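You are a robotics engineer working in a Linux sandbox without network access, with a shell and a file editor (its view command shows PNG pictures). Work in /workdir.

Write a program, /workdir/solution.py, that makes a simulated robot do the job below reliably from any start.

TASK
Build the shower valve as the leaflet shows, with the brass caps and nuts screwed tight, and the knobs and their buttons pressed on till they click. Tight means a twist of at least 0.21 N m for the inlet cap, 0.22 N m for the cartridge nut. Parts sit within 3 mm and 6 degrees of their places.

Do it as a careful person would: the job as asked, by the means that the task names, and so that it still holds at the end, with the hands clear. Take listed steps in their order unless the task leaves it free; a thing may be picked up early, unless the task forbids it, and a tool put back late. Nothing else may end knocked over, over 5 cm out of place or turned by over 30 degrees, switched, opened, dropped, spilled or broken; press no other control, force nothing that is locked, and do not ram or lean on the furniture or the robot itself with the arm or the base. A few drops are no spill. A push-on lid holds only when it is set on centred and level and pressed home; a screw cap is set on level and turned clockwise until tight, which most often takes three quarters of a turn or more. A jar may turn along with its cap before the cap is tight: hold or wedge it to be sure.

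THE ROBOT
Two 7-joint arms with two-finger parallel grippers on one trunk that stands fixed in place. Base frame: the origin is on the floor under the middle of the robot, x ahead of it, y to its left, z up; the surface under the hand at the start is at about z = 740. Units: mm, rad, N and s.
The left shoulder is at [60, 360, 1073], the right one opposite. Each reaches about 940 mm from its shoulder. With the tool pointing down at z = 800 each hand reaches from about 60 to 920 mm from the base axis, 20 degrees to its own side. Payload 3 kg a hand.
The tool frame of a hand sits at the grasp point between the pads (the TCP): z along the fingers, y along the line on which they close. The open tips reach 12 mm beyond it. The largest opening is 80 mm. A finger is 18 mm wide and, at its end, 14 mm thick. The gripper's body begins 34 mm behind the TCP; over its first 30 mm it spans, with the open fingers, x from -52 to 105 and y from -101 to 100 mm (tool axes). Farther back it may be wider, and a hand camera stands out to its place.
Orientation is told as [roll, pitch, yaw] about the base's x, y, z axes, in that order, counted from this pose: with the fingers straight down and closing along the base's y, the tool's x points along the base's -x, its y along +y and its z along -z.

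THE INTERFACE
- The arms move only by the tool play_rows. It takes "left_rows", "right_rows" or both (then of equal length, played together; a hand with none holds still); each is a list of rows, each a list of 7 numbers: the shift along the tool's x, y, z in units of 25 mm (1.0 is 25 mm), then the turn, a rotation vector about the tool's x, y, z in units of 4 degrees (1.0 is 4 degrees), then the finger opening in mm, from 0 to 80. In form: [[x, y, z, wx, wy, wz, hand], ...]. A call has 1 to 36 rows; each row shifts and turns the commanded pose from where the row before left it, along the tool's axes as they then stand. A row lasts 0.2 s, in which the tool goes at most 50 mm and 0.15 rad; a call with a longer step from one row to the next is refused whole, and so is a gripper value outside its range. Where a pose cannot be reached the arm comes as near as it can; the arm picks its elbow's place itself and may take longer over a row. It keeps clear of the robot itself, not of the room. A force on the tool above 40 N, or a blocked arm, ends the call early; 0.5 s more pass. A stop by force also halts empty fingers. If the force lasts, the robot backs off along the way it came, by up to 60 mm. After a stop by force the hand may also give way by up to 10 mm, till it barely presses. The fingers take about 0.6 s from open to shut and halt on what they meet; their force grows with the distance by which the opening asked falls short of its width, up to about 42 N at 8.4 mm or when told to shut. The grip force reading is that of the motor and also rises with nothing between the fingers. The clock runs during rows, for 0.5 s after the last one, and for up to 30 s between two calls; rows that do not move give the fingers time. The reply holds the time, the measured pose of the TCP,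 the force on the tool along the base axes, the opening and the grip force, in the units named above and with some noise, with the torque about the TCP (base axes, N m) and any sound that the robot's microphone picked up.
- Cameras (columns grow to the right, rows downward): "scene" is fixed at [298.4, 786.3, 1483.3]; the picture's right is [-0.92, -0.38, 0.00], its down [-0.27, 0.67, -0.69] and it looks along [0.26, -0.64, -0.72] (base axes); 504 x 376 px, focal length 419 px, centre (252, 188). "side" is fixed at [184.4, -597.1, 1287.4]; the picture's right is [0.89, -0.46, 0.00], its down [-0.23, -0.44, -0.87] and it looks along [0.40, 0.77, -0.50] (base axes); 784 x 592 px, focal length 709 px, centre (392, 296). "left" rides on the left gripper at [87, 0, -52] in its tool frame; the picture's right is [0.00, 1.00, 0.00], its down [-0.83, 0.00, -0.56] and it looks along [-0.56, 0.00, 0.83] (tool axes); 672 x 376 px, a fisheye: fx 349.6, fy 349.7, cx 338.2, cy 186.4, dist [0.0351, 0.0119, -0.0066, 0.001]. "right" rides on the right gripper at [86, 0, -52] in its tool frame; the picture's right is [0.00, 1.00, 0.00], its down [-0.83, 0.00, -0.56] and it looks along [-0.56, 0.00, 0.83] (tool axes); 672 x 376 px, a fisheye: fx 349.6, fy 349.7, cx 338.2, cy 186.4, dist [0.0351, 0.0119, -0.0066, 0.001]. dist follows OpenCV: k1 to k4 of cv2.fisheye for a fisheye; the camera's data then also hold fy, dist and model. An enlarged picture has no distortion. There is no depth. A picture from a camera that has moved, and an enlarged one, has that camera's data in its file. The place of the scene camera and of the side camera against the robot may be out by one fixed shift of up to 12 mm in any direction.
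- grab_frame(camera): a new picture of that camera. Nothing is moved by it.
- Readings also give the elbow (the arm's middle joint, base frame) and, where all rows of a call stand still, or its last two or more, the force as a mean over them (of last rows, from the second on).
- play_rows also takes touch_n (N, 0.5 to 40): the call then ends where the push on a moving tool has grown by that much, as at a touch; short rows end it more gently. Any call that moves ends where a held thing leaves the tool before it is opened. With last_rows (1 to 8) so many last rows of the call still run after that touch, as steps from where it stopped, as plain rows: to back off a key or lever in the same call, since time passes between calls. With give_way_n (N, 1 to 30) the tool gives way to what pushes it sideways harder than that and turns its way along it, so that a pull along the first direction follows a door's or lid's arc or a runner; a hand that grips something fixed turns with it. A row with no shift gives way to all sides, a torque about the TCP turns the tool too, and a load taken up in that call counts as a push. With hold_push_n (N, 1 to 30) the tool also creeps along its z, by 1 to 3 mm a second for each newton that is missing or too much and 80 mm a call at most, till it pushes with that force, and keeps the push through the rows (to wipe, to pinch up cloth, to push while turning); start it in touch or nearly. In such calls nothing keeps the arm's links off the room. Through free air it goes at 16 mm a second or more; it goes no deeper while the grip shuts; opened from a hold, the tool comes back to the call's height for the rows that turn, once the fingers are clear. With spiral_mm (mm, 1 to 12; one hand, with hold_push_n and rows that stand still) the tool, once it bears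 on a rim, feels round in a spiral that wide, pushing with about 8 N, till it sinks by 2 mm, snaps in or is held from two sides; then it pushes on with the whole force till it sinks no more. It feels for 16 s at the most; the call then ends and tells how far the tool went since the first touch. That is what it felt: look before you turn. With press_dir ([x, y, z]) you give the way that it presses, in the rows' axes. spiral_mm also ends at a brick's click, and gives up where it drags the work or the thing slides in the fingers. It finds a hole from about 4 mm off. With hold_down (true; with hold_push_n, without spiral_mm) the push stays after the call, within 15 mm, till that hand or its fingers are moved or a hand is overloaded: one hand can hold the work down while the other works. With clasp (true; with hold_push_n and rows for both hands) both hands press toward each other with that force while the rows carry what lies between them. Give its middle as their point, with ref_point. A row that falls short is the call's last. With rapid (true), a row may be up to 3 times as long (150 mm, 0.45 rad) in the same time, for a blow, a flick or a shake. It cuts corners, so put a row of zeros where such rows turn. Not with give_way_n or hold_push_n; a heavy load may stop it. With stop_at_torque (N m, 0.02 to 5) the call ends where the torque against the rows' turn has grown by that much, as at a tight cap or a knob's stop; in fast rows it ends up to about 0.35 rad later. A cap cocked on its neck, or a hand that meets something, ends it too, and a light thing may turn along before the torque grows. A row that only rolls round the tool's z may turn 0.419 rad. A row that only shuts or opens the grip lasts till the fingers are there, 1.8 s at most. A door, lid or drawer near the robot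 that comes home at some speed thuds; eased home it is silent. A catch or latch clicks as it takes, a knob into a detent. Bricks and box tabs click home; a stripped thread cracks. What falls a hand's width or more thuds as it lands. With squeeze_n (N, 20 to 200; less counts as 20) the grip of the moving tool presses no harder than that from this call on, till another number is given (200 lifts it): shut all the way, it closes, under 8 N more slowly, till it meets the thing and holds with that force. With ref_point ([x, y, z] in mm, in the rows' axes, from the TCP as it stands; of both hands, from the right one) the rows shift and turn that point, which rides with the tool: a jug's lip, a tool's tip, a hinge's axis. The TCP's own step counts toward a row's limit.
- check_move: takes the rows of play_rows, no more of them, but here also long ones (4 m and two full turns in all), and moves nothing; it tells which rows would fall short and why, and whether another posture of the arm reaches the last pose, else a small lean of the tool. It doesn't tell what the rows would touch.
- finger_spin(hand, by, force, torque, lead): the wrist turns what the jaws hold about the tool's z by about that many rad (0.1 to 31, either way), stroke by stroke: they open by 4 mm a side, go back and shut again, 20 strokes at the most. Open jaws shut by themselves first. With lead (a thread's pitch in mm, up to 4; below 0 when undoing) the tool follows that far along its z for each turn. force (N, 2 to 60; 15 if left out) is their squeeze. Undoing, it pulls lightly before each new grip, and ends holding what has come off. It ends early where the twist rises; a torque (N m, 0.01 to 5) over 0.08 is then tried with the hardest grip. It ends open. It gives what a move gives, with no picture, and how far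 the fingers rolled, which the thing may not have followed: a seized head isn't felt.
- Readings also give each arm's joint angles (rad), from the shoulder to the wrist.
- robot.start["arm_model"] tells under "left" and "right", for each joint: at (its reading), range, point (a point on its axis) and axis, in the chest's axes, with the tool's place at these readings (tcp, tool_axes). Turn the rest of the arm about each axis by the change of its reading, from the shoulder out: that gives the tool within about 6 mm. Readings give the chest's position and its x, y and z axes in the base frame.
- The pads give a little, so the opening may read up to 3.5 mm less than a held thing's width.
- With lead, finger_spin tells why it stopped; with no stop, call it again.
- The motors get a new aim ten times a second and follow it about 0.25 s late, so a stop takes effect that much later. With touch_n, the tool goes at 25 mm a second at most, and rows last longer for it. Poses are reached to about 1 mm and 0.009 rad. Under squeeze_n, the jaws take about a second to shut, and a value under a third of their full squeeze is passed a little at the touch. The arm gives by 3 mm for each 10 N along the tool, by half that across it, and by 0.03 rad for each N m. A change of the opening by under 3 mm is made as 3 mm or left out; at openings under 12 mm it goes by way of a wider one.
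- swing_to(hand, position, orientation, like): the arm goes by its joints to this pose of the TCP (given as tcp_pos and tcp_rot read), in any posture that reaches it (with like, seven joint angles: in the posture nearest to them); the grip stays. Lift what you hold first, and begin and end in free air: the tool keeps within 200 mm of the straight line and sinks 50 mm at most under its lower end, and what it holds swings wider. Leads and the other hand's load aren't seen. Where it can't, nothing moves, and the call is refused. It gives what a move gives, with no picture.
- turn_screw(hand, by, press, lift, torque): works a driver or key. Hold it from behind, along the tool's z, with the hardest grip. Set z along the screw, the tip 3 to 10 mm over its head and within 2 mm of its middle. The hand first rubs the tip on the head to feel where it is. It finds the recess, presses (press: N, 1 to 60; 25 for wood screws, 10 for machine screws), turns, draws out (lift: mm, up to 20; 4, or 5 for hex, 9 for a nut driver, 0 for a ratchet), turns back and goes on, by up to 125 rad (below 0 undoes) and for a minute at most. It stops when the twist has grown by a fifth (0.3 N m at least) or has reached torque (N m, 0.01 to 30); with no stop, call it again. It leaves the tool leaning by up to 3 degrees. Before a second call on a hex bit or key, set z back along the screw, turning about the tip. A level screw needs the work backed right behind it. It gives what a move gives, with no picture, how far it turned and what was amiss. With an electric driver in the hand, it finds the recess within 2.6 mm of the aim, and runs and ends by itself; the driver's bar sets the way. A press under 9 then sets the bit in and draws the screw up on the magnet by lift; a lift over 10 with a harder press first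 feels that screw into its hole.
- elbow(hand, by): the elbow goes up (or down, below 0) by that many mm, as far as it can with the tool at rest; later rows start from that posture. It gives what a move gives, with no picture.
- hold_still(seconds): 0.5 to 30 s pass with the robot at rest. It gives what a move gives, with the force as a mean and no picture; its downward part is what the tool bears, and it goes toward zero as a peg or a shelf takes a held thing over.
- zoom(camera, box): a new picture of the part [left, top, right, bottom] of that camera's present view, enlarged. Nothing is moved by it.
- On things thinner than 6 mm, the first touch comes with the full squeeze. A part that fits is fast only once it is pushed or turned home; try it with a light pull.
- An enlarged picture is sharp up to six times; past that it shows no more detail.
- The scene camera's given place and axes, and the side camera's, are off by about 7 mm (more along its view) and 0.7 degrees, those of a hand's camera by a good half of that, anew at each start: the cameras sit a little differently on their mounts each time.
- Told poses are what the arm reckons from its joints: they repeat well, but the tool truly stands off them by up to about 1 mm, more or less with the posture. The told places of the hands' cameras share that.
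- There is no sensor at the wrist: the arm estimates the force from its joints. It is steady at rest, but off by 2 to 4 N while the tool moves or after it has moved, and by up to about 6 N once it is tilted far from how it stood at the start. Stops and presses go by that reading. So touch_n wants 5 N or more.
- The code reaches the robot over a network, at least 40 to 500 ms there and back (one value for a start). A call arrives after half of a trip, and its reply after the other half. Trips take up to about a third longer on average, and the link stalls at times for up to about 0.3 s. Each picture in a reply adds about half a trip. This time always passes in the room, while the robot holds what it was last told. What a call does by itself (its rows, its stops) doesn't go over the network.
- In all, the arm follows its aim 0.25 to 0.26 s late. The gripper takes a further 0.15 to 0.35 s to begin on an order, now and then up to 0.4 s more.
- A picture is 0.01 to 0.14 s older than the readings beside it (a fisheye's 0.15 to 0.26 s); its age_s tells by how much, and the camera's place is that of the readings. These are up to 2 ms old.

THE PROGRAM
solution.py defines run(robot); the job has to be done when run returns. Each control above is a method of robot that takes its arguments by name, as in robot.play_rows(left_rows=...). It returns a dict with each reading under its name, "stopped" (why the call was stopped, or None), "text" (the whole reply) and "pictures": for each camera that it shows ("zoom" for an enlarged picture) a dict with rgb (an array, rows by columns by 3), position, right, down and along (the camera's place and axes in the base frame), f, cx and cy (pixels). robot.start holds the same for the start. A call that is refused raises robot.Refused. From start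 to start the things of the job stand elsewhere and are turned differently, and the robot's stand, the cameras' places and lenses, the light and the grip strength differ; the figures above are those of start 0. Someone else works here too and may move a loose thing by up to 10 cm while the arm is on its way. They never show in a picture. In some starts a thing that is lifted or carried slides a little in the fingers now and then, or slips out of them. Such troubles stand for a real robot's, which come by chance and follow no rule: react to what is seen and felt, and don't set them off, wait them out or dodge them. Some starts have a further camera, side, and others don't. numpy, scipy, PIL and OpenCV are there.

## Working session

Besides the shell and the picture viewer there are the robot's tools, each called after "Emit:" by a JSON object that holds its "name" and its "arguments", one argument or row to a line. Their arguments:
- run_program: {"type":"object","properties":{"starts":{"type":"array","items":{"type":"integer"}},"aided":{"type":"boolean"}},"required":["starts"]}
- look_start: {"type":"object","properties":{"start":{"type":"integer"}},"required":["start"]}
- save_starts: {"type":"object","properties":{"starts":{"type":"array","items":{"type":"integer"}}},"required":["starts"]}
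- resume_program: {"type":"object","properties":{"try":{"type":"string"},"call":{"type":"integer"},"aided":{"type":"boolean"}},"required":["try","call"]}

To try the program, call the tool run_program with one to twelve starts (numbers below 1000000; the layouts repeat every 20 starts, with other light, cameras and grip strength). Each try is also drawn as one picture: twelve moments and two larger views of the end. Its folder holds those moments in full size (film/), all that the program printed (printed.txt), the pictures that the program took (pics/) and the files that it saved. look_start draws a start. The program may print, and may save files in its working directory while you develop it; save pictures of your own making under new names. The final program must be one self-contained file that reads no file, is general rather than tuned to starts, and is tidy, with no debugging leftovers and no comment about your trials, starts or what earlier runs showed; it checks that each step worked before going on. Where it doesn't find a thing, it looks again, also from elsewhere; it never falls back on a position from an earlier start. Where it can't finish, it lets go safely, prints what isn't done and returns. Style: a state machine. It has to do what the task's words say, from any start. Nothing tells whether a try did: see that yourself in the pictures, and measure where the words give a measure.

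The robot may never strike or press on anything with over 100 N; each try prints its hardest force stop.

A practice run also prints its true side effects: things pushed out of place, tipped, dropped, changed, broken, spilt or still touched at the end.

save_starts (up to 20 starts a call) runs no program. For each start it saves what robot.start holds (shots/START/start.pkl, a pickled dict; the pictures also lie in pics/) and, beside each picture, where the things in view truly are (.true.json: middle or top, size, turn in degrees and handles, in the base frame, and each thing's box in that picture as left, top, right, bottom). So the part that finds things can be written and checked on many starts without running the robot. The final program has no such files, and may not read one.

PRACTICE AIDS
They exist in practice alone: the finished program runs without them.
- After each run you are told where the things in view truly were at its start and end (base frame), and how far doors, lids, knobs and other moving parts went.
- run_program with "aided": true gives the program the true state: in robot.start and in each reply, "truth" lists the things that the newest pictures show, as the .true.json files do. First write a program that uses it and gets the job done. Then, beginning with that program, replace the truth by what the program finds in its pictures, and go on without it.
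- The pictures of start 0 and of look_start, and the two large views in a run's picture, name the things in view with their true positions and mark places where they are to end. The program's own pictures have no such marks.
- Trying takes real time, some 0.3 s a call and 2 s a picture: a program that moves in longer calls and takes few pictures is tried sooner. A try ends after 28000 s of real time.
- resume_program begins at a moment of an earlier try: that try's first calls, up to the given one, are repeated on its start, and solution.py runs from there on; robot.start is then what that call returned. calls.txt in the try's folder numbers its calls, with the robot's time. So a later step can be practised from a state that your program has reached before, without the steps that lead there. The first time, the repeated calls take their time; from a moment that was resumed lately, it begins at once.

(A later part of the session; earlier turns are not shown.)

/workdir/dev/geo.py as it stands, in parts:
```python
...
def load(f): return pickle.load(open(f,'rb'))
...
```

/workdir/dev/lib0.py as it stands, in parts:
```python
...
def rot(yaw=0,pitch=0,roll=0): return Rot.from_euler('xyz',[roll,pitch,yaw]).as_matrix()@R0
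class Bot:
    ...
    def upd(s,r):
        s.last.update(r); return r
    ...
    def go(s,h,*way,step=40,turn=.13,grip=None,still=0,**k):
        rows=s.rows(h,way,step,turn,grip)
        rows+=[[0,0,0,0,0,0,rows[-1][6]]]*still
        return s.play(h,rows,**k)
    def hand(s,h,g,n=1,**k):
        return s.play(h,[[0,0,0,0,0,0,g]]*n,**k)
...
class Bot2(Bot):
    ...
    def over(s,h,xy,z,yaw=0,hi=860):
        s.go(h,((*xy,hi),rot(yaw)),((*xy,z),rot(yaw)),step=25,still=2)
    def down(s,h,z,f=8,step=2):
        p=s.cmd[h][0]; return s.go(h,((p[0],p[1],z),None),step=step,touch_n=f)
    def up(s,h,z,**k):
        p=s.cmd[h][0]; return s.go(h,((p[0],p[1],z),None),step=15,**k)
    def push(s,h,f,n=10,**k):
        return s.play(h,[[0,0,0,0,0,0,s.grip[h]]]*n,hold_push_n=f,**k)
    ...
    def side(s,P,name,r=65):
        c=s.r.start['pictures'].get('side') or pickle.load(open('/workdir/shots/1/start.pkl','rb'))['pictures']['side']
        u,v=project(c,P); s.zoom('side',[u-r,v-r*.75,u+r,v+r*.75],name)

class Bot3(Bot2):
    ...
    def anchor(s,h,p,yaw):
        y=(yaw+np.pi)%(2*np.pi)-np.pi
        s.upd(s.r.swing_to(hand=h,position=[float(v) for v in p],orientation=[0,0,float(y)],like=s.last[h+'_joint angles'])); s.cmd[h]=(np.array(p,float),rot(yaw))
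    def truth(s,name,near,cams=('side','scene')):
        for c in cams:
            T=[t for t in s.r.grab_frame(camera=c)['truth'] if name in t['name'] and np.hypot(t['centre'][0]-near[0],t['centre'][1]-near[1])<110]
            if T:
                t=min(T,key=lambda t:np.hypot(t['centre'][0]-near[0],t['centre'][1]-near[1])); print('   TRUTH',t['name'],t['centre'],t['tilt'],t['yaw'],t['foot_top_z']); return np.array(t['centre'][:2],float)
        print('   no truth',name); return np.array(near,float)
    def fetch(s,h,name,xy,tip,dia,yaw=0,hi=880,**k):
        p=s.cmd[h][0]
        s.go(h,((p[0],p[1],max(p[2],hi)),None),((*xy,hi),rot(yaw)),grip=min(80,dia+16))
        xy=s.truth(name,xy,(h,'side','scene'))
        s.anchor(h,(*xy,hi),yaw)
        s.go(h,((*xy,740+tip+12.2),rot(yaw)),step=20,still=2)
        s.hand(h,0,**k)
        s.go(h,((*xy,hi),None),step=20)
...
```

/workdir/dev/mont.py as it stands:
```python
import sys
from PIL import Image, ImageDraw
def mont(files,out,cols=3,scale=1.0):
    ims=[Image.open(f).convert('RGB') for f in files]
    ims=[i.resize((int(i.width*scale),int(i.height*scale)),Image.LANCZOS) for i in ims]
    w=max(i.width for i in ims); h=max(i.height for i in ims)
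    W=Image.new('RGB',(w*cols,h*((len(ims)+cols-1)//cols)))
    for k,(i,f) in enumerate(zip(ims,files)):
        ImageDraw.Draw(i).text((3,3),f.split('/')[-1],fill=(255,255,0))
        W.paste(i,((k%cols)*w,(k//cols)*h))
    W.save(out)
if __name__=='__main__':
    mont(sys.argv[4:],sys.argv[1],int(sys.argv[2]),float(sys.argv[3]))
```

Emit:
{"name": "resume_program", "arguments": {
  "try": "017_start1",
  "call": 96,
  "aided": true
}}

```text
start 1: the program ran to its end; ended at 357 s after 35 calls; force stops 0; side effects: hk core nut1 is still touched; picture: runs/018_start1/film.png
truly, at the start (base frame, mm): check valve middle [552.0, 359.0, 750.0], turned -109.0 degrees; gauze strainer middle [419.0, 411.0, 747.0], turned 30.0 degrees; check valve middle [417.0, -254.0, 750.0], turned 114.0 degrees; gauze strainer middle [582.0, -144.0, 747.0], turned -61.0 degrees; thermostat cartridge middle [634.0, -177.0, 772.0], turned 103.0 degrees; chrome sleeve middle [427.0, 205.0, 760.0], turned 53.0 degrees; flow cartridge middle [624.0, 37.0, 772.0], turned 92.0 degrees; chrome sleeve middle [469.0, -358.0, 760.0], turned -172.0 degrees; trim plate middle [615.0, 200.0, 754.0], turned -90.0 degrees; stop ring middle [346.0, -245.0, 745.0], turned -19.0 degrees; inlet cap middle [358.0, 130.0, 753.0], turned 93.0 degrees; inlet cap middle [355.0, -57.0, 753.0], turned -169.0 degrees; cartridge nut middle [340.0, 0.0, 748.0], turned 6.0 degrees; black knob middle [526.0, 163.0, 753.0], turned -6.0 degrees; red knob button middle [347.0, -322.0, 748.0], turned -130.0 degrees; cartridge nut middle [578.0, -212.0, 748.0], turned -107.0 degrees
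truly, at the end (base frame, mm): check valve middle [552.0, 359.0, 750.0], turned -109.0 degrees; gauze strainer middle [419.0, 411.0, 747.0], turned 30.0 degrees; thermostat cartridge middle [634.0, -177.0, 772.0], turned 103.0 degrees; chrome sleeve middle [427.0, 205.0, 760.0], turned 53.0 degrees; flow cartridge middle [481.0, -36.0, 804.0], turned -179.0 degrees; chrome sleeve middle [469.0, -358.0, 760.0], turned -172.0 degrees; trim plate middle [615.0, 200.0, 754.0], turned -90.0 degrees; stop ring middle [346.0, -245.0, 745.0], turned -19.0 degrees; inlet cap middle [358.0, 130.0, 753.0], turned 93.0 degrees; inlet cap middle [480.0, -98.0, 796.0], turned 172.0 degrees; cartridge nut middle [340.0, 0.0, 748.0], turned 6.0 degrees; black knob middle [526.0, 163.0, 753.0], turned -6.0 degrees; red knob button middle [347.0, -322.0, 748.0], turned -130.0 degrees; cartridge nut middle [480.0, -36.0, 794.0], turned -57.0 degrees; chrome knob middle [623.0, -21.0, 753.0], turned 179.0 degrees; blue knob button middle [494.0, 233.0, 748.0], turned 107.0 degrees
 w=48.4 g=0.1 stop=None pics=[] real=1.1
roll t=338.1 pos=[480.3, -36.3, 805.3] rot=[-0.005, 0.002, -2.182] F=[0.9, -0.9, -1.9] T=[0.07, 0.11, 0.03] w=48.4 g=0.1 stop=None []
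right t=340.1 pos=[479.8, -36.3, 805.3] rot=[0.0, 0.002, -2.184] F=[1.0, -0.9, -2.2] T=[0.01, 0.01, -0.11] w=37.3 g=15.8 stop=None pics=[] real=2.3
roll t=341.1 pos=[480.5, -35.6, 804.7] rot=[0.0, 0.002, -2.384] F=[1.6, 1.9, 0.2] T=[-0.29, 0.08, -0.03] w=37.4 g=16.4 stop=stopped in row 2 (right hand): the torque grew by the amount asked; the commanded pose is now the measured one ['stopped in row 2 (right hand): the torque grew by the amount asked; the commanded pose is now the measured one']
   TRUTH cartridge nut [480.0, -36.0, 794.0] 0 -54.0 [786.0, 803.0]
35.79173541069031
right t=343.0 pos=[480.4, -35.6, 804.8] rot=[-0.002, 0.002, -2.381] F=[1.6, 0.3, 0.6] T=[-0.02, 0.28, 0.11] w=37.2 g=26.5 stop=None pics=[] real=2.6
roll t=344.6 pos=[480.2, -35.9, 804.7] rot=[0.0, 0.004, -2.525] F=[1.1, -1.2, 0.2] T=[0.13, 0.01, 0.25] w=37.6 g=26.9 stop=None []
   TRUTH cartridge nut [480.0, -36.0, 794.0] 0 -55.0 [786.0, 803.0]
roll t=346.3 pos=[480.3, -35.9, 804.7] rot=[0.0, 0.002, -2.681] F=[1.2, -0.3, 0.2] T=[-0.13, -0.03, 0.03] w=37.2 g=26.3 stop=None []
   TRUTH cartridge nut [480.0, -36.0, 794.0] 0 -55.0 [786.0, 803.0]
roll t=348.0 pos=[480.5, -35.9, 804.7] rot=[0.0, 0.002, -2.822] F=[2.4, -1.5, 0.2] T=[0.18, 0.31, 0.35] w=37.1 g=26.1 stop=None []
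   TRUTH cartridge nut [480.0, -36.0, 794.0] 0 -56.0 [786.0, 803.0]
roll t=349.8 pos=[480.5, -36.0, 804.7] rot=[0.0, 0.002, -2.974] F=[1.8, -1.9, 0.5] T=[0.11, 0.14, 0.24] w=37.4 g=27.2 stop=None []
   TRUTH cartridge nut [480.0, -36.0, 794.0] 0 -56.0 [786.0, 803.0]
roll t=351.5 pos=[480.5, -36.1, 804.6] rot=[0.0, 0.002, -3.129] F=[1.5, -1.8, -0.5] T=[-0.07, 0.09, 0.1] w=37.2 g=26.2 stop=None []
   TRUTH cartridge nut [480.0, -36.0, 794.0] 0 -56.0 [786.0, 803.0]
roll t=353.2 pos=[480.4, -36.5, 804.6] rot=[0.0, 0.002, 3.009] F=[1.2, -1.4, -0.3] T=[0.29, 0.15, 0.11] w=37.3 g=26.9 stop=None []
   TRUTH cartridge nut [480.0, -36.0, 794.0] 0 -56.0 [786.0, 803.0]
roll t=354.9 pos=[480.5, -36.6, 804.6] rot=[0.0, 0.0, 2.85] F=[0.9, -2.2, -1.0] T=[0.33, 0.17, 0.15] w=37.3 g=26.6 stop=None []
   TRUTH cartridge nut [480.0, -36.0, 794.0] 0 -56.0 [786.0, 803.0]
roll t=356.6 pos=[480.3, -36.5, 804.6] rot=[0.0, 0.002, 2.705] F=[1.9, -3.3, -1.7] T=[0.06, 0.03, 0.25] w=37.3 g=26.1 stop=None []
   TRUTH cartridge nut [480.0, -36.0, 794.0] 0 -57.0 [786.0, 803.0]
```

```bash
cd /workdir; d=$(ls -d runs/* | tail -1); cut -c1-170 $d/printed.txt | grep -v '^right' | head -18;  tail -4 $d/calls.txt
```

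```text
roll t=310.6 pos=[480.0, -36.3, 809.1] rot=[0.002, 0.0, -1.319] F=[1.7, -1.2, 0.3] T=[0.08, 0.13, -0.09] w=37.4 g=16.2 stop=None []
   TRUTH cartridge nut [480.0, -36.0, 797.0] 0 -172.0 [788.0, 805.0]
roll t=315.3 pos=[480.2, -36.1, 808.7] rot=[0.002, 0.0, -2.177] F=[2.6, 0.1, 0.3] T=[-0.1, 0.11, 0.06] w=48.4 g=0.0 stop=None []
roll t=322.2 pos=[480.0, -36.4, 807.5] rot=[0.0, -0.002, -1.302] F=[-0.2, -1.8, 0.4] T=[0.04, 0.13, 0.02] w=37.3 g=17.5 stop=None []
   TRUTH cartridge nut [480.0, -36.0, 795.0] 0 -121.0 [787.0, 804.0]
16.172760486602783
roll t=326.9 pos=[480.2, -35.8, 806.5] rot=[0.0, 0.001, -2.18] F=[0.7, -0.1, -1.6] T=[-0.03, 0.1, -0.18] w=48.4 g=0.0 stop=None []
roll t=333.4 pos=[480.0, -36.5, 805.5] rot=[0.0, -0.002, -1.299] F=[1.7, -1.9, 0.7] T=[0.03, 0.0, -0.01] w=37.3 g=15.0 stop=None []
   TRUTH cartridge nut [480.0, -36.0, 794.0] 0 -55.0 [786.0, 803.0]
28.24876356124878
roll t=338.1 pos=[480.3, -36.3, 805.3] rot=[-0.005, 0.002, -2.182] F=[0.9, -0.9, -1.9] T=[0.07, 0.11, 0.03] w=48.4 g=0.1 stop=None []
roll t=341.1 pos=[480.5, -35.6, 804.7] rot=[0.0, 0.002, -2.384] F=[1.6, 1.9, 0.2] T=[-0.29, 0.08, -0.03] w=37.4 g=16.4 stop=stopped in row 2 (right hand): the torque grew
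   TRUTH cartridge nut [480.0, -36.0, 794.0] 0 -54.0 [786.0, 803.0]
35.79173541069031
roll t=344.6 pos=[480.2, -35.9, 804.7] rot=[0.0, 0.004, -2.525] F=[1.1, -1.2, 0.2] T=[0.13, 0.01, 0.25] w=37.6 g=26.9 stop=None []
   TRUTH cartridge nut [480.0, -36.0, 794.0] 0 -55.0 [786.0, 803.0]
roll t=346.3 pos=[480.3, -35.9, 804.7] rot=[0.0, 0.002, -2.681] F=[1.2, -0.3, 0.2] T=[-0.13, -0.03, 0.03] w=37.2 g=26.3 stop=None []
   TRUTH cartridge nut [480.0, -36.0, 794.0] 0 -55.0 [786.0, 803.0]
128 354.9 s play_rows
129 355.0 s grab_frame
130 356.6 s play_rows
131 356.7 s grab_frame
```

```bash
cd /workdir; cat > dev/e7.py <<'EOF'
def run(robot):
    b=Bot3(robot); h='right'
    Y=np.pi/2; P=(479.7,-36.1); b.grip[h]=0
    print([t for t in robot.grab_frame(camera='side')['truth'] if 'nut' in t['name']][:1])
    for k in range(14):
        r=b.upd(robot.play_rows(right_rows=[[0,0,-.5/25,0,0,0,0]]*2))
        print(r['right_tcp_pos'][2],r['right_wrist_force'],r['right_grasp_force'],r['right_grip_width'])
EOF
cat dev/lib0.py dev/e7.py > solution.py
```

```text
(no output)
```

Emit:
{"name": "resume_program", "arguments": {
  "try": "018_start1",
  "call": 130,
  "aided": true
}}

```text
start 1: the program ran to its end; ended at 371 s after 15 calls; force stops 0; side effects: hk core nut1 is still touched; picture: runs/019_start1/film.png
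truly, at the start (base frame, mm): check valve middle [552.0, 359.0, 750.0], turned -109.0 degrees; gauze strainer middle [419.0, 411.0, 747.0], turned 30.0 degrees; check valve middle [417.0, -254.0, 750.0], turned 114.0 degrees; gauze strainer middle [582.0, -144.0, 747.0], turned -61.0 degrees; thermostat cartridge middle [634.0, -177.0, 772.0], turned 103.0 degrees; chrome sleeve middle [427.0, 205.0, 760.0], turned 53.0 degrees; flow cartridge middle [624.0, 37.0, 772.0], turned 92.0 degrees; chrome sleeve middle [469.0, -358.0, 760.0], turned -172.0 degrees; trim plate middle [615.0, 200.0, 754.0], turned -90.0 degrees; stop ring middle [346.0, -245.0, 745.0], turned -19.0 degrees; inlet cap middle [358.0, 130.0, 753.0], turned 93.0 degrees; inlet cap middle [355.0, -57.0, 753.0], turned -169.0 degrees; cartridge nut middle [340.0, 0.0, 748.0], turned 6.0 degrees; black knob middle [526.0, 163.0, 753.0], turned -6.0 degrees; red knob button middle [347.0, -322.0, 748.0], turned -130.0 degrees; cartridge nut middle [578.0, -212.0, 748.0], turned -107.0 degrees
truly, at the end (base frame, mm): check valve middle [552.0, 359.0, 750.0], turned -109.0 degrees; gauze strainer middle [419.0, 411.0, 747.0], turned 30.0 degrees; thermostat cartridge middle [634.0, -177.0, 772.0], turned 103.0 degrees; chrome sleeve middle [427.0, 205.0, 760.0], turned 53.0 degrees; flow cartridge middle [481.0, -36.0, 804.0], turned -179.0 degrees; chrome sleeve middle [469.0, -358.0, 760.0], turned -172.0 degrees; trim plate middle [615.0, 200.0, 754.0], turned -90.0 degrees; stop ring middle [346.0, -245.0, 745.0], turned -19.0 degrees; inlet cap middle [358.0, 130.0, 753.0], turned 93.0 degrees; inlet cap middle [480.0, -98.0, 796.0], turned 172.0 degrees; cartridge nut middle [340.0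, 0.0, 748.0], turned 6.0 degrees; black knob middle [526.0, 163.0, 753.0], turned -6.0 degrees; red knob button middle [347.0, -322.0, 748.0], turned -130.0 degrees; cartridge nut middle [480.0, -36.0, 794.0], turned -57.0 degrees; chrome knob middle [623.0, -21.0, 753.0], turned 179.0 degrees; blue knob button middle [494.0, 233.0, 748.0], turned 107.0 degrees
[{'name': 'cartridge nut', 'centre': [340.0, 0.0, 748.0], 'size': [38.0, 38.0, 17.0], 'yaw': 6.0, 'tilt': 0, 'foot_top_z': [740.0, 757.0]}]
804.6 [2.0, -0.1, -4.4] 27.0 37.3
804.6 [1.5, -0.1, -7.4] 27.0 37.3
804.6 [1.7, 0.4, -11.0] 26.3 37.3
804.7 [1.4, 0.4, -13.8] 27.1 37.3
805.3 [1.4, 0.6, -15.6] 26.1 37.2
805.4 [1.8, 1.1, -19.5] 26.7 37.2
805.4 [2.2, 1.5, -22.8] 26.6 37.2
805.4 [3.0, 2.2, -25.3] 25.8 37.2
805.4 [4.0, 3.0, -28.2] 26.8 37.2
805.4 [4.0, 3.0, -28.0] 26.8 37.2
805.4 [4.6, 3.6, -30.5] 26.6 37.2
805.5 [5.5, 4.3, -33.1] 26.7 37.2
805.5 [6.3, 5.1, -35.4] 26.9 37.2
805.5 [7.1, 5.6, -37.9] 26.4 37.2
```

```bash
cd /workdir; cat > dev/e7.py <<'EOF'
def run(robot):
    b=Bot3(robot); h='right'
    Y=np.pi/2; P=(479.7,-36.1); b.grip[h]=0
    def trial(tq,ang=1.1,step=.04):
        y0=b.last[h+'_tcp_rot'][2]
        r=b.upd(robot.play_rows(right_rows=[[0,0,0,0,0,step/np.radians(4),b.grip[h]]]*int(ang/step),stop_at_torque=tq))
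        print(tq,'turned',round((y0-r[h+'_tcp_rot'][2])%6.283,2),r[h+'_ft_torque'],r[h+'_wrist_force'],r[h+'_grip_width'],bool(r['stopped']),[l for l in r['text'].split('\n') if 'sound' in l])
    for tq in(.3,.4,.5,.6,.7,.8):
        b.hand(h,48); b.anchor(h,(480.2,-36,805),2.5); b.hand(h,0,squeeze_n=200)
        trial(tq); b.truth('cartridge nut',P,('side',))
    b.hand(h,48);b.anchor(h,(480.2,-36,880),2.5)
    for tq in(.05,.08,.12,.16,.2): trial(tq,.5)
EOF
cat dev/lib0.py dev/e7.py > solution.py
```

```text
(no output)
```

Emit:
{"name": "resume_program", "arguments": {
  "try": "018_start1",
  "call": 130,
  "aided": true
}}

```text
start 1: the program ran to its end; ended at 433 s after 37 calls; force stops 3, the hardest at 54 N; side effects: hk core nut1 is still touched; picture: runs/020_start1/film.png
truly, at the start (base frame, mm): check valve middle [552.0, 359.0, 750.0], turned -109.0 degrees; gauze strainer middle [419.0, 411.0, 747.0], turned 30.0 degrees; check valve middle [417.0, -254.0, 750.0], turned 114.0 degrees; gauze strainer middle [582.0, -144.0, 747.0], turned -61.0 degrees; thermostat cartridge middle [634.0, -177.0, 772.0], turned 103.0 degrees; chrome sleeve middle [427.0, 205.0, 760.0], turned 53.0 degrees; flow cartridge middle [624.0, 37.0, 772.0], turned 92.0 degrees; chrome sleeve middle [469.0, -358.0, 760.0], turned -172.0 degrees; trim plate middle [615.0, 200.0, 754.0], turned -90.0 degrees; stop ring middle [346.0, -245.0, 745.0], turned -19.0 degrees; inlet cap middle [358.0, 130.0, 753.0], turned 93.0 degrees; inlet cap middle [355.0, -57.0, 753.0], turned -169.0 degrees; cartridge nut middle [340.0, 0.0, 748.0], turned 6.0 degrees; black knob middle [526.0, 163.0, 753.0], turned -6.0 degrees; red knob button middle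 [347.0, -322.0, 748.0], turned -130.0 degrees; cartridge nut middle [578.0, -212.0, 748.0], turned -107.0 degrees
truly, at the end (base frame, mm): check valve middle [552.0, 359.0, 750.0], turned -109.0 degrees; gauze strainer middle [419.0, 411.0, 747.0], turned 30.0 degrees; thermostat cartridge middle [634.0, -177.0, 772.0], turned 103.0 degrees; chrome sleeve middle [427.0, 205.0, 760.0], turned 53.0 degrees; flow cartridge middle [481.0, -36.0, 804.0], turned -180.0 degrees; chrome sleeve middle [469.0, -358.0, 760.0], turned -172.0 degrees; trim plate middle [615.0, 200.0, 754.0], turned -90.0 degrees; stop ring middle [346.0, -245.0, 745.0], turned -19.0 degrees; inlet cap middle [358.0, 130.0, 753.0], turned 93.0 degrees; inlet cap middle [480.0, -98.0, 796.0], turned 172.0 degrees; cartridge nut middle [340.0, 0.0, 748.0], turned 6.0 degrees; black knob middle [526.0, 163.0, 753.0], turned -6.0 degrees; red knob button middle [347.0, -322.0, 748.0], turned -130.0 degrees; cartridge nut middle [480.0, -36.0, 794.0], turned -60.0 degrees; chrome knob middle [623.0, -21.0, 753.0], turned 179.0 degrees; blue knob button middle [494.0, 233.0, 748.0], turned 107.0 degrees
rtridge nut [480.0, -36.0, 794.0] 0 -57.0 [786.0, 803.0]
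right t=370.5 pos=[479.6, -36.1, 804.7] rot=[0.0, -0.002, 2.257] F=[1.9, -1.3, -1.7] T=[0.2, -0.02, 0.1] w=48.4 g=0.0 stop=None pics=[] real=1.1
right t=373.2 pos=[480.2, -36.7, 804.7] rot=[0.0, 0.0, 2.501] F=[1.7, -1.3, -1.0] T=[0.05, 0.03, -0.01] w=37.3 g=27.6 stop=None pics=[] real=1.6
0.5 turned 1.07 [0.01, -0.09, 0.37] [1.0, -0.5, 0.7] 37.3 False []
   TRUTH cartridge nut [480.0, -36.0, 794.0] 0 -58.0 [786.0, 803.0]
right t=383.7 pos=[480.0, -35.7, 804.5] rot=[0.0, -0.002, 1.422] F=[1.0, -0.6, 0.7] T=[-0.04, 0.04, -0.01] w=48.4 g=0.0 stop=None pics=[] real=1.2
right t=387.2 pos=[480.0, -36.2, 804.6] rot=[0.002, 0.002, 2.499] F=[2.4, -0.6, -1.9] T=[0.22, -0.1, -0.05] w=37.4 g=27.2 stop=None pics=[] real=1.7
0.6 turned 1.07 [0.32, 0.19, 0.23] [1.5, -2.6, -0.9] 37.3 False []
   TRUTH cartridge nut [480.0, -36.0, 794.0] 0 -59.0 [786.0, 803.0]
right t=396.7 pos=[480.0, -35.9, 804.5] rot=[0.0, -0.004, 1.419] F=[1.2, -2.7, -1.4] T=[0.29, 0.08, -0.16] w=48.4 g=0.0 stop=None pics=[] real=0.9
right t=399.4 pos=[479.8, -36.0, 802.2] rot=[0.009, 0.002, 1.462] F=[8.7, -1.1, -0.7] T=[0.18, 0.17, 0.12] w=37.3 g=26.7 stop=None pics=[] real=2.0
     >> {'squeeze_n': 200} ['stops so far: 1, the hardest at 44 N']
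0.7 turned 1.07 [0.09, 0.19, 0.01] [3.6, -4.7, 0.7] 37.2 False []
   TRUTH cartridge nut [480.0, -36.0, 794.0] 0 -59.0 [786.0, 803.0]
right t=407.7 pos=[478.8, -36.9, 802.5] rot=[-0.004, 0.007, 0.386] F=[2.2, -0.9, -1.4] T=[0.08, 0.19, -0.08] w=48.2 g=0.2 stop=None pics=[] real=1.7
     >> {} ['stops so far: 1, the hardest at 44 N']
right t=410.6 pos=[477.7, -38.0, 802.1] rot=[-0.007, 0.026, 0.611] F=[5.2, -6.6, 1.7] T=[0.09, 0.25, 0.06] w=37.4 g=27.0 stop=None pics=[] real=2.1
     >> {'squeeze_n': 200} ['stops so far: 2, the hardest at 47 N']
0.8 turned 1.06 [-0.16, 0.27, 0.31] [4.0, 4.0, -0.4] 37.2 False []
   TRUTH cartridge nut [480.0, -36.0, 794.0] 0 -60.0 [786.0, 803.0]
right t=418.4 pos=[475.5, -34.0, 802.2] rot=[-0.021, 0.005, -0.452] F=[2.5, 0.1, -0.4] T=[-0.05, 0.23, 0.0] w=48.2 g=0.1 stop=None pics=[] real=1.7
     >> {} ['stops so far: 2, the hardest at 47 N']
0.05 turned 0.04 [0.14, -0.03, -0.23] [2.3, 0.4, -3.2] 48.5 True []
0.08 turned 0.01 [0.12, 0.01, 0.03] [1.8, -1.2, -2.4] 48.4 True []
0.12 turned 0.48 [0.05, 0.12, -0.01] [3.6, 2.1, -0.3] 48.8 False []
0.16 turned 0.48 [0.07, 0.15, -0.13] [3.1, 0.6, -2.2] 48.8 False []
0.2 turned 0.48 [0.12, 0.06, -0.08] [2.1, -2.2, 0.8] 48.5 False []
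```

```bash
cd /workdir; d=$(ls -d runs/* | tail -1); cut -c1-170 $d/printed.txt | grep -v '^right' | head -18
```

```text
0.3 turned 0.14 [-0.03, 0.32, -0.08] [1.9, 0.8, -1.6] 36.8 True []
   TRUTH cartridge nut [480.0, -36.0, 794.0] 0 -57.0 [786.0, 803.0]
0.4 turned 0.24 [0.1, 0.14, 0.08] [1.2, -2.0, 0.0] 37.3 True []
   TRUTH cartridge nut [480.0, -36.0, 794.0] 0 -57.0 [786.0, 803.0]
0.5 turned 1.07 [0.01, -0.09, 0.37] [1.0, -0.5, 0.7] 37.3 False []
   TRUTH cartridge nut [480.0, -36.0, 794.0] 0 -58.0 [786.0, 803.0]
0.6 turned 1.07 [0.32, 0.19, 0.23] [1.5, -2.6, -0.9] 37.3 False []
   TRUTH cartridge nut [480.0, -36.0, 794.0] 0 -59.0 [786.0, 803.0]
     >> {'squeeze_n': 200} ['stops so far: 1, the hardest at 44 N']
0.7 turned 1.07 [0.09, 0.19, 0.01] [3.6, -4.7, 0.7] 37.2 False []
   TRUTH cartridge nut [480.0, -36.0, 794.0] 0 -59.0 [786.0, 803.0]
     >> {} ['stops so far: 1, the hardest at 44 N']
     >> {'squeeze_n': 200} ['stops so far: 2, the hardest at 47 N']
0.8 turned 1.06 [-0.16, 0.27, 0.31] [4.0, 4.0, -0.4] 37.2 False []
   TRUTH cartridge nut [480.0, -36.0, 794.0] 0 -60.0 [786.0, 803.0]
     >> {} ['stops so far: 2, the hardest at 47 N']
0.05 turned 0.04 [0.14, -0.03, -0.23] [2.3, 0.4, -3.2] 48.5 True []
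0.08 turned 0.01 [0.12, 0.01, 0.03] [1.8, -1.2, -2.4] 48.4 True []
```

```bash
cd /workdir; cat > dev/e7.py <<'EOF'
def run(robot):
    b=Bot3(robot); h='right'
    Y=np.pi/2; P=(480.2,-36.0); b.grip[h]=0
    b.hand(h,48); b.up(h,920); b.go(h,((*P,920),rot(Y))); b.anchor(h,(*P,920),Y)
    def put(name,xy,tip,dia,z0,z1,yaw,fs,tag,P=P):
        b.fetch(h,name,xy,tip,dia,yaw=yaw,hi=920,squeeze_n=200)
        b.over(h,P,z0+tip+12.2+4,Y,hi=920); 
        b.down(h,z1+tip+12.2,f=7,step=2)
        b.side((*P,820),tag+'1',50); b.truth(name,P,('side',))
        for f in fs:
            b.push(h,f); b.truth(name,P,('side',))
        b.hand(h,min(80,dia+14)); b.up(h,920); b.side((*P,820),tag+'2',50)
        b.truth(name,P,('side',)); b.anchor(h,(*P,920),Y)
    put('chrome sleeve',(469,-358),20,50,838,770,0,(10,20),'sl')
    put('chrome knob',(623,-21),10,42,838,790,Y,(10,20,30),'kn')
    put('knob button',(347,-322),8,24,855,810,Y,(10,20,30),'bt')
EOF
cat dev/lib0.py dev/e7.py > solution.py
```

```text
(no output)
```

Emit:
{"name": "resume_program", "arguments": {
  "try": "018_start1",
  "call": 130,
  "aided": true
}}

```text
start 1: the program ran to its end; ended at 453 s after 65 calls; force stops 1, the hardest at 42 N; side effects: none; picture: runs/021_start1/film.png
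truly, at the start (base frame, mm): check valve middle [552.0, 359.0, 750.0], turned -109.0 degrees; gauze strainer middle [419.0, 411.0, 747.0], turned 30.0 degrees; check valve middle [417.0, -254.0, 750.0], turned 114.0 degrees; gauze strainer middle [582.0, -144.0, 747.0], turned -61.0 degrees; thermostat cartridge middle [634.0, -177.0, 772.0], turned 103.0 degrees; chrome sleeve middle [427.0, 205.0, 760.0], turned 53.0 degrees; flow cartridge middle [624.0, 37.0, 772.0], turned 92.0 degrees; chrome sleeve middle [469.0, -358.0, 760.0], turned -172.0 degrees; trim plate middle [615.0, 200.0, 754.0], turned -90.0 degrees; stop ring middle [346.0, -245.0, 745.0], turned -19.0 degrees; inlet cap middle [358.0, 130.0, 753.0], turned 93.0 degrees; inlet cap middle [355.0, -57.0, 753.0], turned -169.0 degrees; cartridge nut middle [340.0, 0.0, 748.0], turned 6.0 degrees; black knob middle [526.0, 163.0, 753.0], turned -6.0 degrees; red knob button middle [347.0, -322.0, 748.0], turned -130.0 degrees; cartridge nut middle [578.0, -212.0, 748.0], turned -107.0 degrees
truly, at the end (base frame, mm): check valve middle [552.0, 359.0, 750.0], turned -109.0 degrees; gauze strainer middle [419.0, 411.0, 747.0], turned 30.0 degrees; thermostat cartridge middle [634.0, -177.0, 772.0], turned 103.0 degrees; chrome sleeve middle [427.0, 205.0, 760.0], turned 53.0 degrees; flow cartridge middle [481.0, -36.0, 804.0], turned -179.0 degrees; chrome sleeve middle [505.0, -438.0, 760.0], turned -173.0 degrees; trim plate middle [615.0, 200.0, 754.0], turned -90.0 degrees; stop ring middle [346.0, -245.0, 745.0], turned -19.0 degrees; inlet cap middle [358.0, 130.0, 753.0], turned 93.0 degrees; inlet cap middle [480.0, -98.0, 796.0], turned 172.0 degrees; cartridge nut middle [340.0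, 0.0, 748.0], turned 6.0 degrees; black knob middle [526.0, 163.0, 753.0], turned -6.0 degrees; red knob button middle [480.0, -36.0, 848.0], turned -130.0 degrees; cartridge nut middle [480.0, -36.0, 794.0], turned -57.0 degrees; chrome knob middle [480.0, -36.0, 834.0], turned 179.0 degrees; blue knob button middle [494.0, 233.0, 748.0], turned 107.0 degrees
.571] F=[1.1, -0.8, -1.7] T=[0.09, 0.05, -0.07] w=22.4 g=27.4 stop=None pics=[] real=0.7
     >> {'squeeze_n': 200} ['stops so far: 1, the hardest at 42 N']
right t=433.0 pos=[346.2, -321.9, 920.1] rot=[0.0, 0.0, 1.573] F=[2.3, -1.3, -1.3] T=[0.16, 0.22, 0.07] w=22.4 g=27.3 stop=None pics=[] real=1.7
     >> {} ['stops so far: 1, the hardest at 42 N']
right t=437.0 pos=[479.8, -35.9, 879.7] rot=[0.0, 0.002, 1.571] F=[0.3, -2.4, -0.7] T=[0.36, -0.04, 0.02] w=22.4 g=26.8 stop=None pics=[] real=2.8
     >> {} ['stops so far: 1, the hardest at 42 N']
right t=440.1 pos=[479.9, -36.1, 860.6] rot=[0.0, 0.002, 1.573] F=[1.1, -2.1, -1.1] T=[0.17, 0.02, -0.07] w=22.4 g=27.0 stop=stopped in row 12 (right hand): the force on the tool changed by as much as was asked; the commanded pose now lies on the row's line, as far along as the tool got pics=[] real=2.5
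     >> {'touch_n': 7} ['stops so far: 1, the hardest at 42 N', "stopped in row 12 (right hand): the force on the tool changed by as much as was asked; the commanded pose now lies on the row's line, as far along as the tool got"]
   TRUTH red knob button [480.0, -36.0, 848.0] 0 -130.0 [841.0, 856.0]
right t=443.2 pos=[480.1, -36.0, 860.6] rot=[0.0, 0.0, 1.571] F=[-2.3, -2.7, 9.2] T=[0.12, 0.1, -0.09] w=22.4 g=27.4 stop=None pics=[] real=3.0
     >> {'hold_push_n': 10} ['stops so far: 1, the hardest at 42 N']
   TRUTH red knob button [480.0, -36.0, 848.0] 0 -130.0 [841.0, 856.0]
right t=445.9 pos=[480.3, -36.0, 860.5] rot=[0.0, -0.002, 1.571] F=[-2.7, -1.6, 18.4] T=[0.15, 0.16, -0.08] w=22.4 g=27.5 stop=None pics=[] real=2.9
     >> {'hold_push_n': 20} ['stops so far: 1, the hardest at 42 N']
   TRUTH red knob button [480.0, -36.0, 848.0] 0 -130.0 [841.0, 856.0]
right t=448.6 pos=[480.4, -36.0, 860.3] rot=[-0.001, -0.002, 1.571] F=[-4.9, -4.0, 30.9] T=[0.12, 0.19, -0.08] w=22.4 g=27.0 stop=None pics=[] real=2.9
     >> {'hold_push_n': 30} ['stops so far: 1, the hardest at 42 N']
   TRUTH red knob button [480.0, -36.0, 848.0] 0 -130.0 [841.0, 856.0]
right t=450.4 pos=[481.0, -35.5, 860.1] rot=[-0.001, -0.002, 1.571] F=[0.5, -1.6, -1.1] T=[0.14, -0.06, -0.06] w=38.5 g=0.0 stop=None pics=[] real=1.5
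     >> {} ['stops so far: 1, the hardest at 42 N']
right t=451.8 pos=[479.0, -36.0, 907.0] rot=[-0.001, -0.002, 1.571] F=[1.0, -1.4, -1.4] T=[0.11, -0.01, 0.02] w=38.5 g=0.0 stop=None pics=[] real=0.6
     >> {} ['stops so far: 1, the hardest at 42 N']
   TRUTH red knob button [480.0, -36.0, 848.0] 0 -130.0 [841.0, 856.0]
```

```bash
cd /workdir; d=$(ls -d runs/* | tail -1); grep -B1 -E 'TRUTH|sound|click' $d/printed.txt | cut -c1-170 | grep -v '^--' | grep -v touch_n; grep -i -c 'sound' $d/printed.txt; python3 dev/mont.py pics/a.png 3 0.55 $d/{sl,kn,bt}1.png $d/{sl,kn,bt}2.png
```

```text
right t=366.9 pos=[468.6, -358.7, 920.1] rot=[0.0, 0.002, -0.002] F=[1.2, -2.0, -0.2] T=[0.17, 0.17, -0.01] w=66.3 g=0.1 stop=None pics=[] real=1.7
   TRUTH chrome sleeve [469.0, -358.0, 760.0] 0 -172.0 [740.0, 780.0]
     >> {} ['stops so far: 1, the hardest at 42 N']
   TRUTH chrome knob [623.0, -21.0, 753.0] 0 179.0 [740.0, 766.0]
   TRUTH chrome knob [480.0, -36.0, 835.0] 0 179.0 [822.0, 848.0]
     >> {'hold_push_n': 10} ['stops so far: 1, the hardest at 42 N']
   TRUTH chrome knob [481.0, -36.0, 835.0] 0 179.0 [822.0, 848.0]
     >> {'hold_push_n': 20} ['heard: snap', 'stops so far: 1, the hardest at 42 N']
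   TRUTH chrome knob [480.0, -36.0, 834.0] 0 179.0 [821.0, 847.0]
     >> {'hold_push_n': 30} ['stops so far: 1, the hardest at 42 N']
   TRUTH chrome knob [480.0, -36.0, 834.0] 0 179.0 [821.0, 847.0]
     >> {} ['stops so far: 1, the hardest at 42 N']
   TRUTH chrome knob [480.0, -36.0, 834.0] 0 179.0 [821.0, 847.0]
     >> {} ['stops so far: 1, the hardest at 42 N']
   TRUTH red knob button [347.0, -322.0, 748.0] 0 -130.0 [740.0, 755.0]
   TRUTH red knob button [480.0, -36.0, 848.0] 0 -130.0 [841.0, 856.0]
     >> {'hold_push_n': 10} ['stops so far: 1, the hardest at 42 N']
   TRUTH red knob button [480.0, -36.0, 848.0] 0 -130.0 [841.0, 856.0]
     >> {'hold_push_n': 20} ['stops so far: 1, the hardest at 42 N']
   TRUTH red knob button [480.0, -36.0, 848.0] 0 -130.0 [841.0, 856.0]
     >> {'hold_push_n': 30} ['stops so far: 1, the hardest at 42 N']
   TRUTH red knob button [480.0, -36.0, 848.0] 0 -130.0 [841.0, 856.0]
     >> {} ['stops so far: 1, the hardest at 42 N']
   TRUTH red knob button [480.0, -36.0, 848.0] 0 -130.0 [841.0, 856.0]
0
```

View /workdir/pics/a.png

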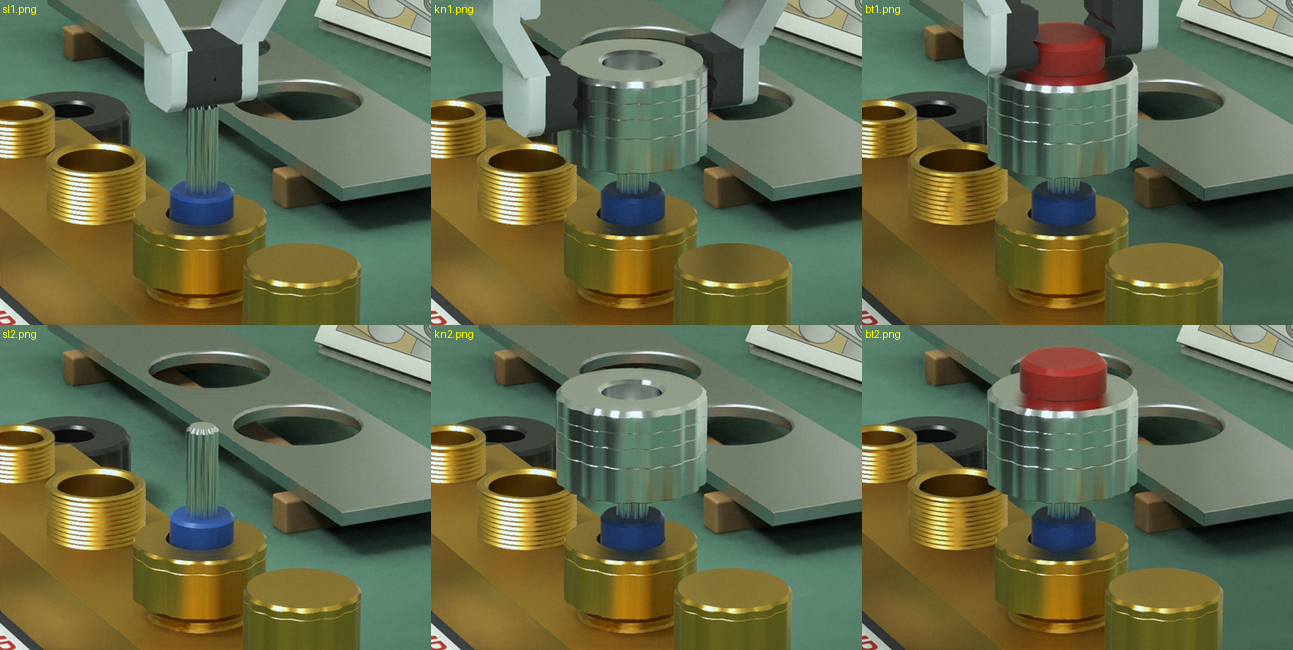

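```bash
cd /workdir; cat > dev/v1.py <<'EOF'
from geo import *
d=sys.argv[1]
ims=[load(f'{d}/sv_{h}{k}.pkl') for h in('left','right') for k in range(4)]
print({k:(v if k!='rgb' else v.shape) for k,v in ims[0].items()})
o=[1,2,6,5,0,3,7,4]
I=[cv2.resize(ims[i]['rgb'],None,fx=.7,fy=.7,interpolation=cv2.INTER_AREA) for i in o]
Image.fromarray(np.vstack([np.hstack(I[:4]),np.hstack(I[4:])])).save('/workdir/pics/a.png')
EOF
cd dev; python3 v1.py ../runs/009_start4
```

```text
{'position': array([ 234.4,  380.9, 1110.4]), 'right': array([1.8e-03, 1.0e+00, 7.0e-04]), 'down': array([ 0.8267, -0.0019,  0.5627]), 'along': array([ 5.627e-01, -3.000e-04, -8.267e-01]), 'f': 583.0, 'cx': 336.3, 'cy': 516.7, 'age_s': 0.176, 'rgb': (672, 672, 3), 'tool': (array([ 320.2,  381. , 1060. ]), array([[-1.,  0.,  0.],
       [ 0.,  1.,  0.],
       [ 0.,  0., -1.]])), 'q': [-0.059, -0.981, -0.019, 2.892, -0.017, 1.23, -0.065], 'w': 80.0, 'hand': 'left'}
```

View /workdir/pics/a.png

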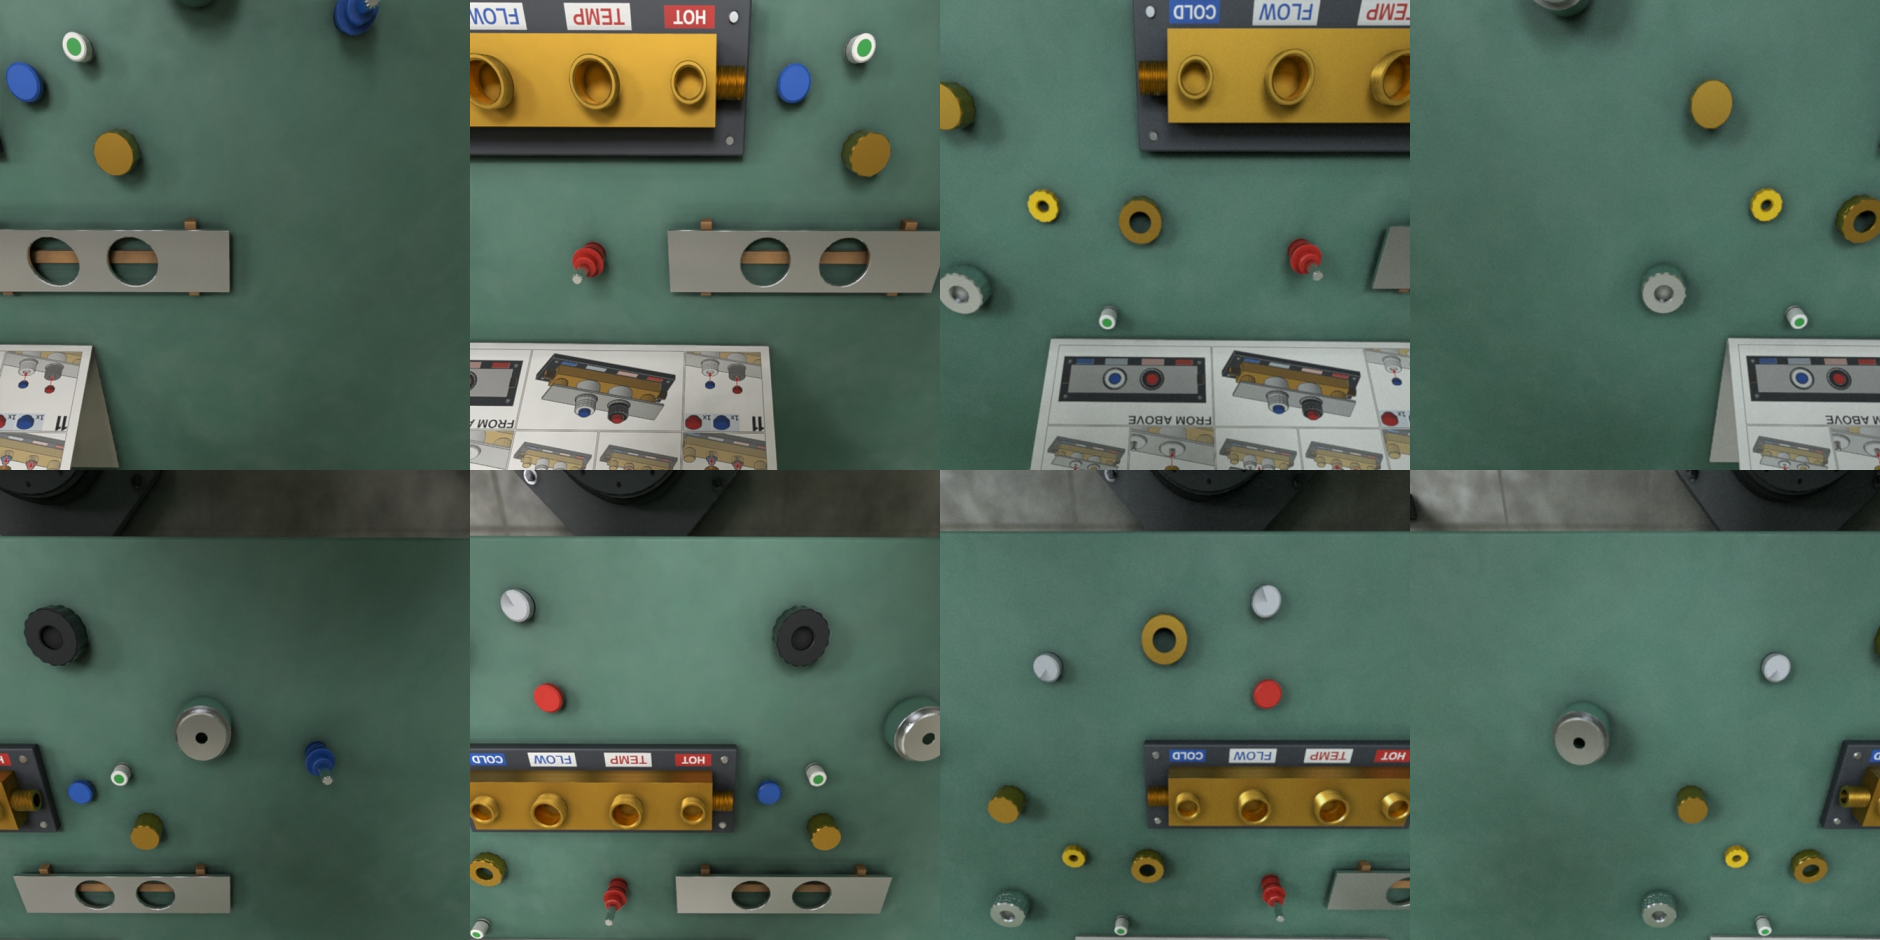

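```bash
cd /workdir; cat > dev/e7.py <<'EOF'
def run(robot):
    b=Bot3(robot); h='right'
    import sys; out=sys.stdout; sys.stdout=open('log.txt','w')
    def P(*a): print(*a,file=out)
    Y=np.pi/2; b.grip[h]=0
    b.hand(h,48); b.up(h,920); b.go(h,((480,-36,920),rot(0))); b.anchor(h,(480,-36,920),0)
    def ok(p,yaw):
        q,R=b.cmd[h]; row=[*(R.T@(np.array(p)-q)/25),0,0,-yaw/np.radians(4),40]
        r=robot.check_move(right_rows=[[float(v) for v in row]]); return r
    r=ok((900,100,800),0); P({k:v for k,v in r.items() if k not in('truth','pictures')})
    r=ok((600,100,800),0); P({k:v for k,v in r.items() if k not in('truth','pictures')})
    for z in(755,920):
      for a in(-20,0,20,40,60,75):
        lo,hi=500,1000
        while hi-lo>6:
            m=(lo+hi)/2; p=(60+m*np.cos(np.radians(a)),-360+m*np.sin(np.radians(a)),z)
            if 'short' in ok(p,0)['text'] and 'would fall short' in ok(p,0)['text']: hi=m
            else: lo=m
        P(z,a,lo)
    for yaw,x0,x1,tests in((0,400,446,((785,0),(799,0),(785,60),(785,92))),(np.pi,345,446,((785,0),(797,0),(785,28),(785,45)))):
      b.go(h,((x0,-36,920),rot(yaw/2)),((x0,-36,920),rot(yaw)),grip=0)
      for z,dy in tests:
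        b.go(h,((x0,-36-dy,z),rot(yaw)),step=20)
        r=b.go(h,((x1,-36-dy,z),None),step=3,touch_n=5); P(yaw,z,dy,'extent',476-r[h+'_tcp_pos'][0],bool(r['stopped']))
        b.go(h,((x0,-36-dy,z),None),step=20)
      b.go(h,((x0,-36,920),None))
    sys.stdout=out
EOF
cat dev/lib0.py dev/e7.py > solution.py
```

```text
(no output)
```

Emit:
{"name": "resume_program", "arguments": {
  "try": "018_start1",
  "call": 130,
  "aided": true
}}

```text
start 1: the program ran to its end; ended at 446 s after 153 calls; force stops 0; side effects: none; picture: runs/022_start1/film.png
truly, at the start (base frame, mm): check valve middle [552.0, 359.0, 750.0], turned -109.0 degrees; gauze strainer middle [419.0, 411.0, 747.0], turned 30.0 degrees; check valve middle [417.0, -254.0, 750.0], turned 114.0 degrees; gauze strainer middle [582.0, -144.0, 747.0], turned -61.0 degrees; thermostat cartridge middle [634.0, -177.0, 772.0], turned 103.0 degrees; chrome sleeve middle [427.0, 205.0, 760.0], turned 53.0 degrees; flow cartridge middle [624.0, 37.0, 772.0], turned 92.0 degrees; chrome sleeve middle [469.0, -358.0, 760.0], turned -172.0 degrees; trim plate middle [615.0, 200.0, 754.0], turned -90.0 degrees; stop ring middle [346.0, -245.0, 745.0], turned -19.0 degrees; inlet cap middle [358.0, 130.0, 753.0], turned 93.0 degrees; inlet cap middle [355.0, -57.0, 753.0], turned -169.0 degrees; cartridge nut middle [340.0, 0.0, 748.0], turned 6.0 degrees; black knob middle [526.0, 163.0, 753.0], turned -6.0 degrees; red knob button middle [347.0, -322.0, 748.0], turned -130.0 degrees; cartridge nut middle [578.0, -212.0, 748.0], turned -107.0 degrees
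truly, at the end (base frame, mm): check valve middle [552.0, 359.0, 750.0], turned -109.0 degrees; gauze strainer middle [419.0, 411.0, 747.0], turned 30.0 degrees; thermostat cartridge middle [634.0, -177.0, 772.0], turned 103.0 degrees; chrome sleeve middle [427.0, 205.0, 760.0], turned 53.0 degrees; flow cartridge middle [481.0, -36.0, 804.0], turned -179.0 degrees; chrome sleeve middle [469.0, -358.0, 760.0], turned -172.0 degrees; trim plate middle [615.0, 200.0, 754.0], turned -90.0 degrees; stop ring middle [346.0, -245.0, 745.0], turned -19.0 degrees; inlet cap middle [358.0, 130.0, 753.0], turned 93.0 degrees; inlet cap middle [480.0, -98.0, 796.0], turned 172.0 degrees; cartridge nut middle [377.0, -80.0, 748.0], turned 7.0 degrees; black knob middle [526.0, 163.0, 753.0], turned -6.0 degrees; red knob button middle [347.0, -322.0, 748.0], turned -130.0 degrees; cartridge nut middle [480.0, -36.0, 794.0], turned -57.0 degrees; chrome knob middle [623.0, -21.0, 753.0], turned 179.0 degrees; blue knob button middle [494.0, 233.0, 748.0], turned 107.0 degrees
{'stopped': None, 'text': 'right hand would fall short: row 1 (row 1: the arm is stretched; short by 160.0 mm and 0.0 rad; no clear posture reaches the last pose from here)', 'right hand would fall short': 'row 1 (row 1: the arm is stretched; short by 160.0 mm and 0.0 rad; no clear posture reaches the last pose from here)'}
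{'stopped': None, 'text': 'every row is in reach', 'every row is in reach': ''}
755 -20 800.78125
755 0 800.78125
755 20 800.78125
755 40 800.78125
755 60 800.78125
755 75 644.53125
920 -20 804.6875
920 0 804.6875
920 20 808.59375
920 40 808.59375
920 60 804.6875
920 75 804.6875
0 785 0 extent 51.89999999999998 True
0 799 0 extent 29.19999999999999 False
0 785 60 extent 30.899999999999977 True
0 785 92 extent 30.80000000000001 False
3.141592653589793 785 0 extent 95.89999999999998 True
3.141592653589793 797 0 extent 28.600000000000023 False
3.141592653589793 785 28 extent 30.899999999999977 True
3.141592653589793 785 45 extent 31.100000000000023 True
```

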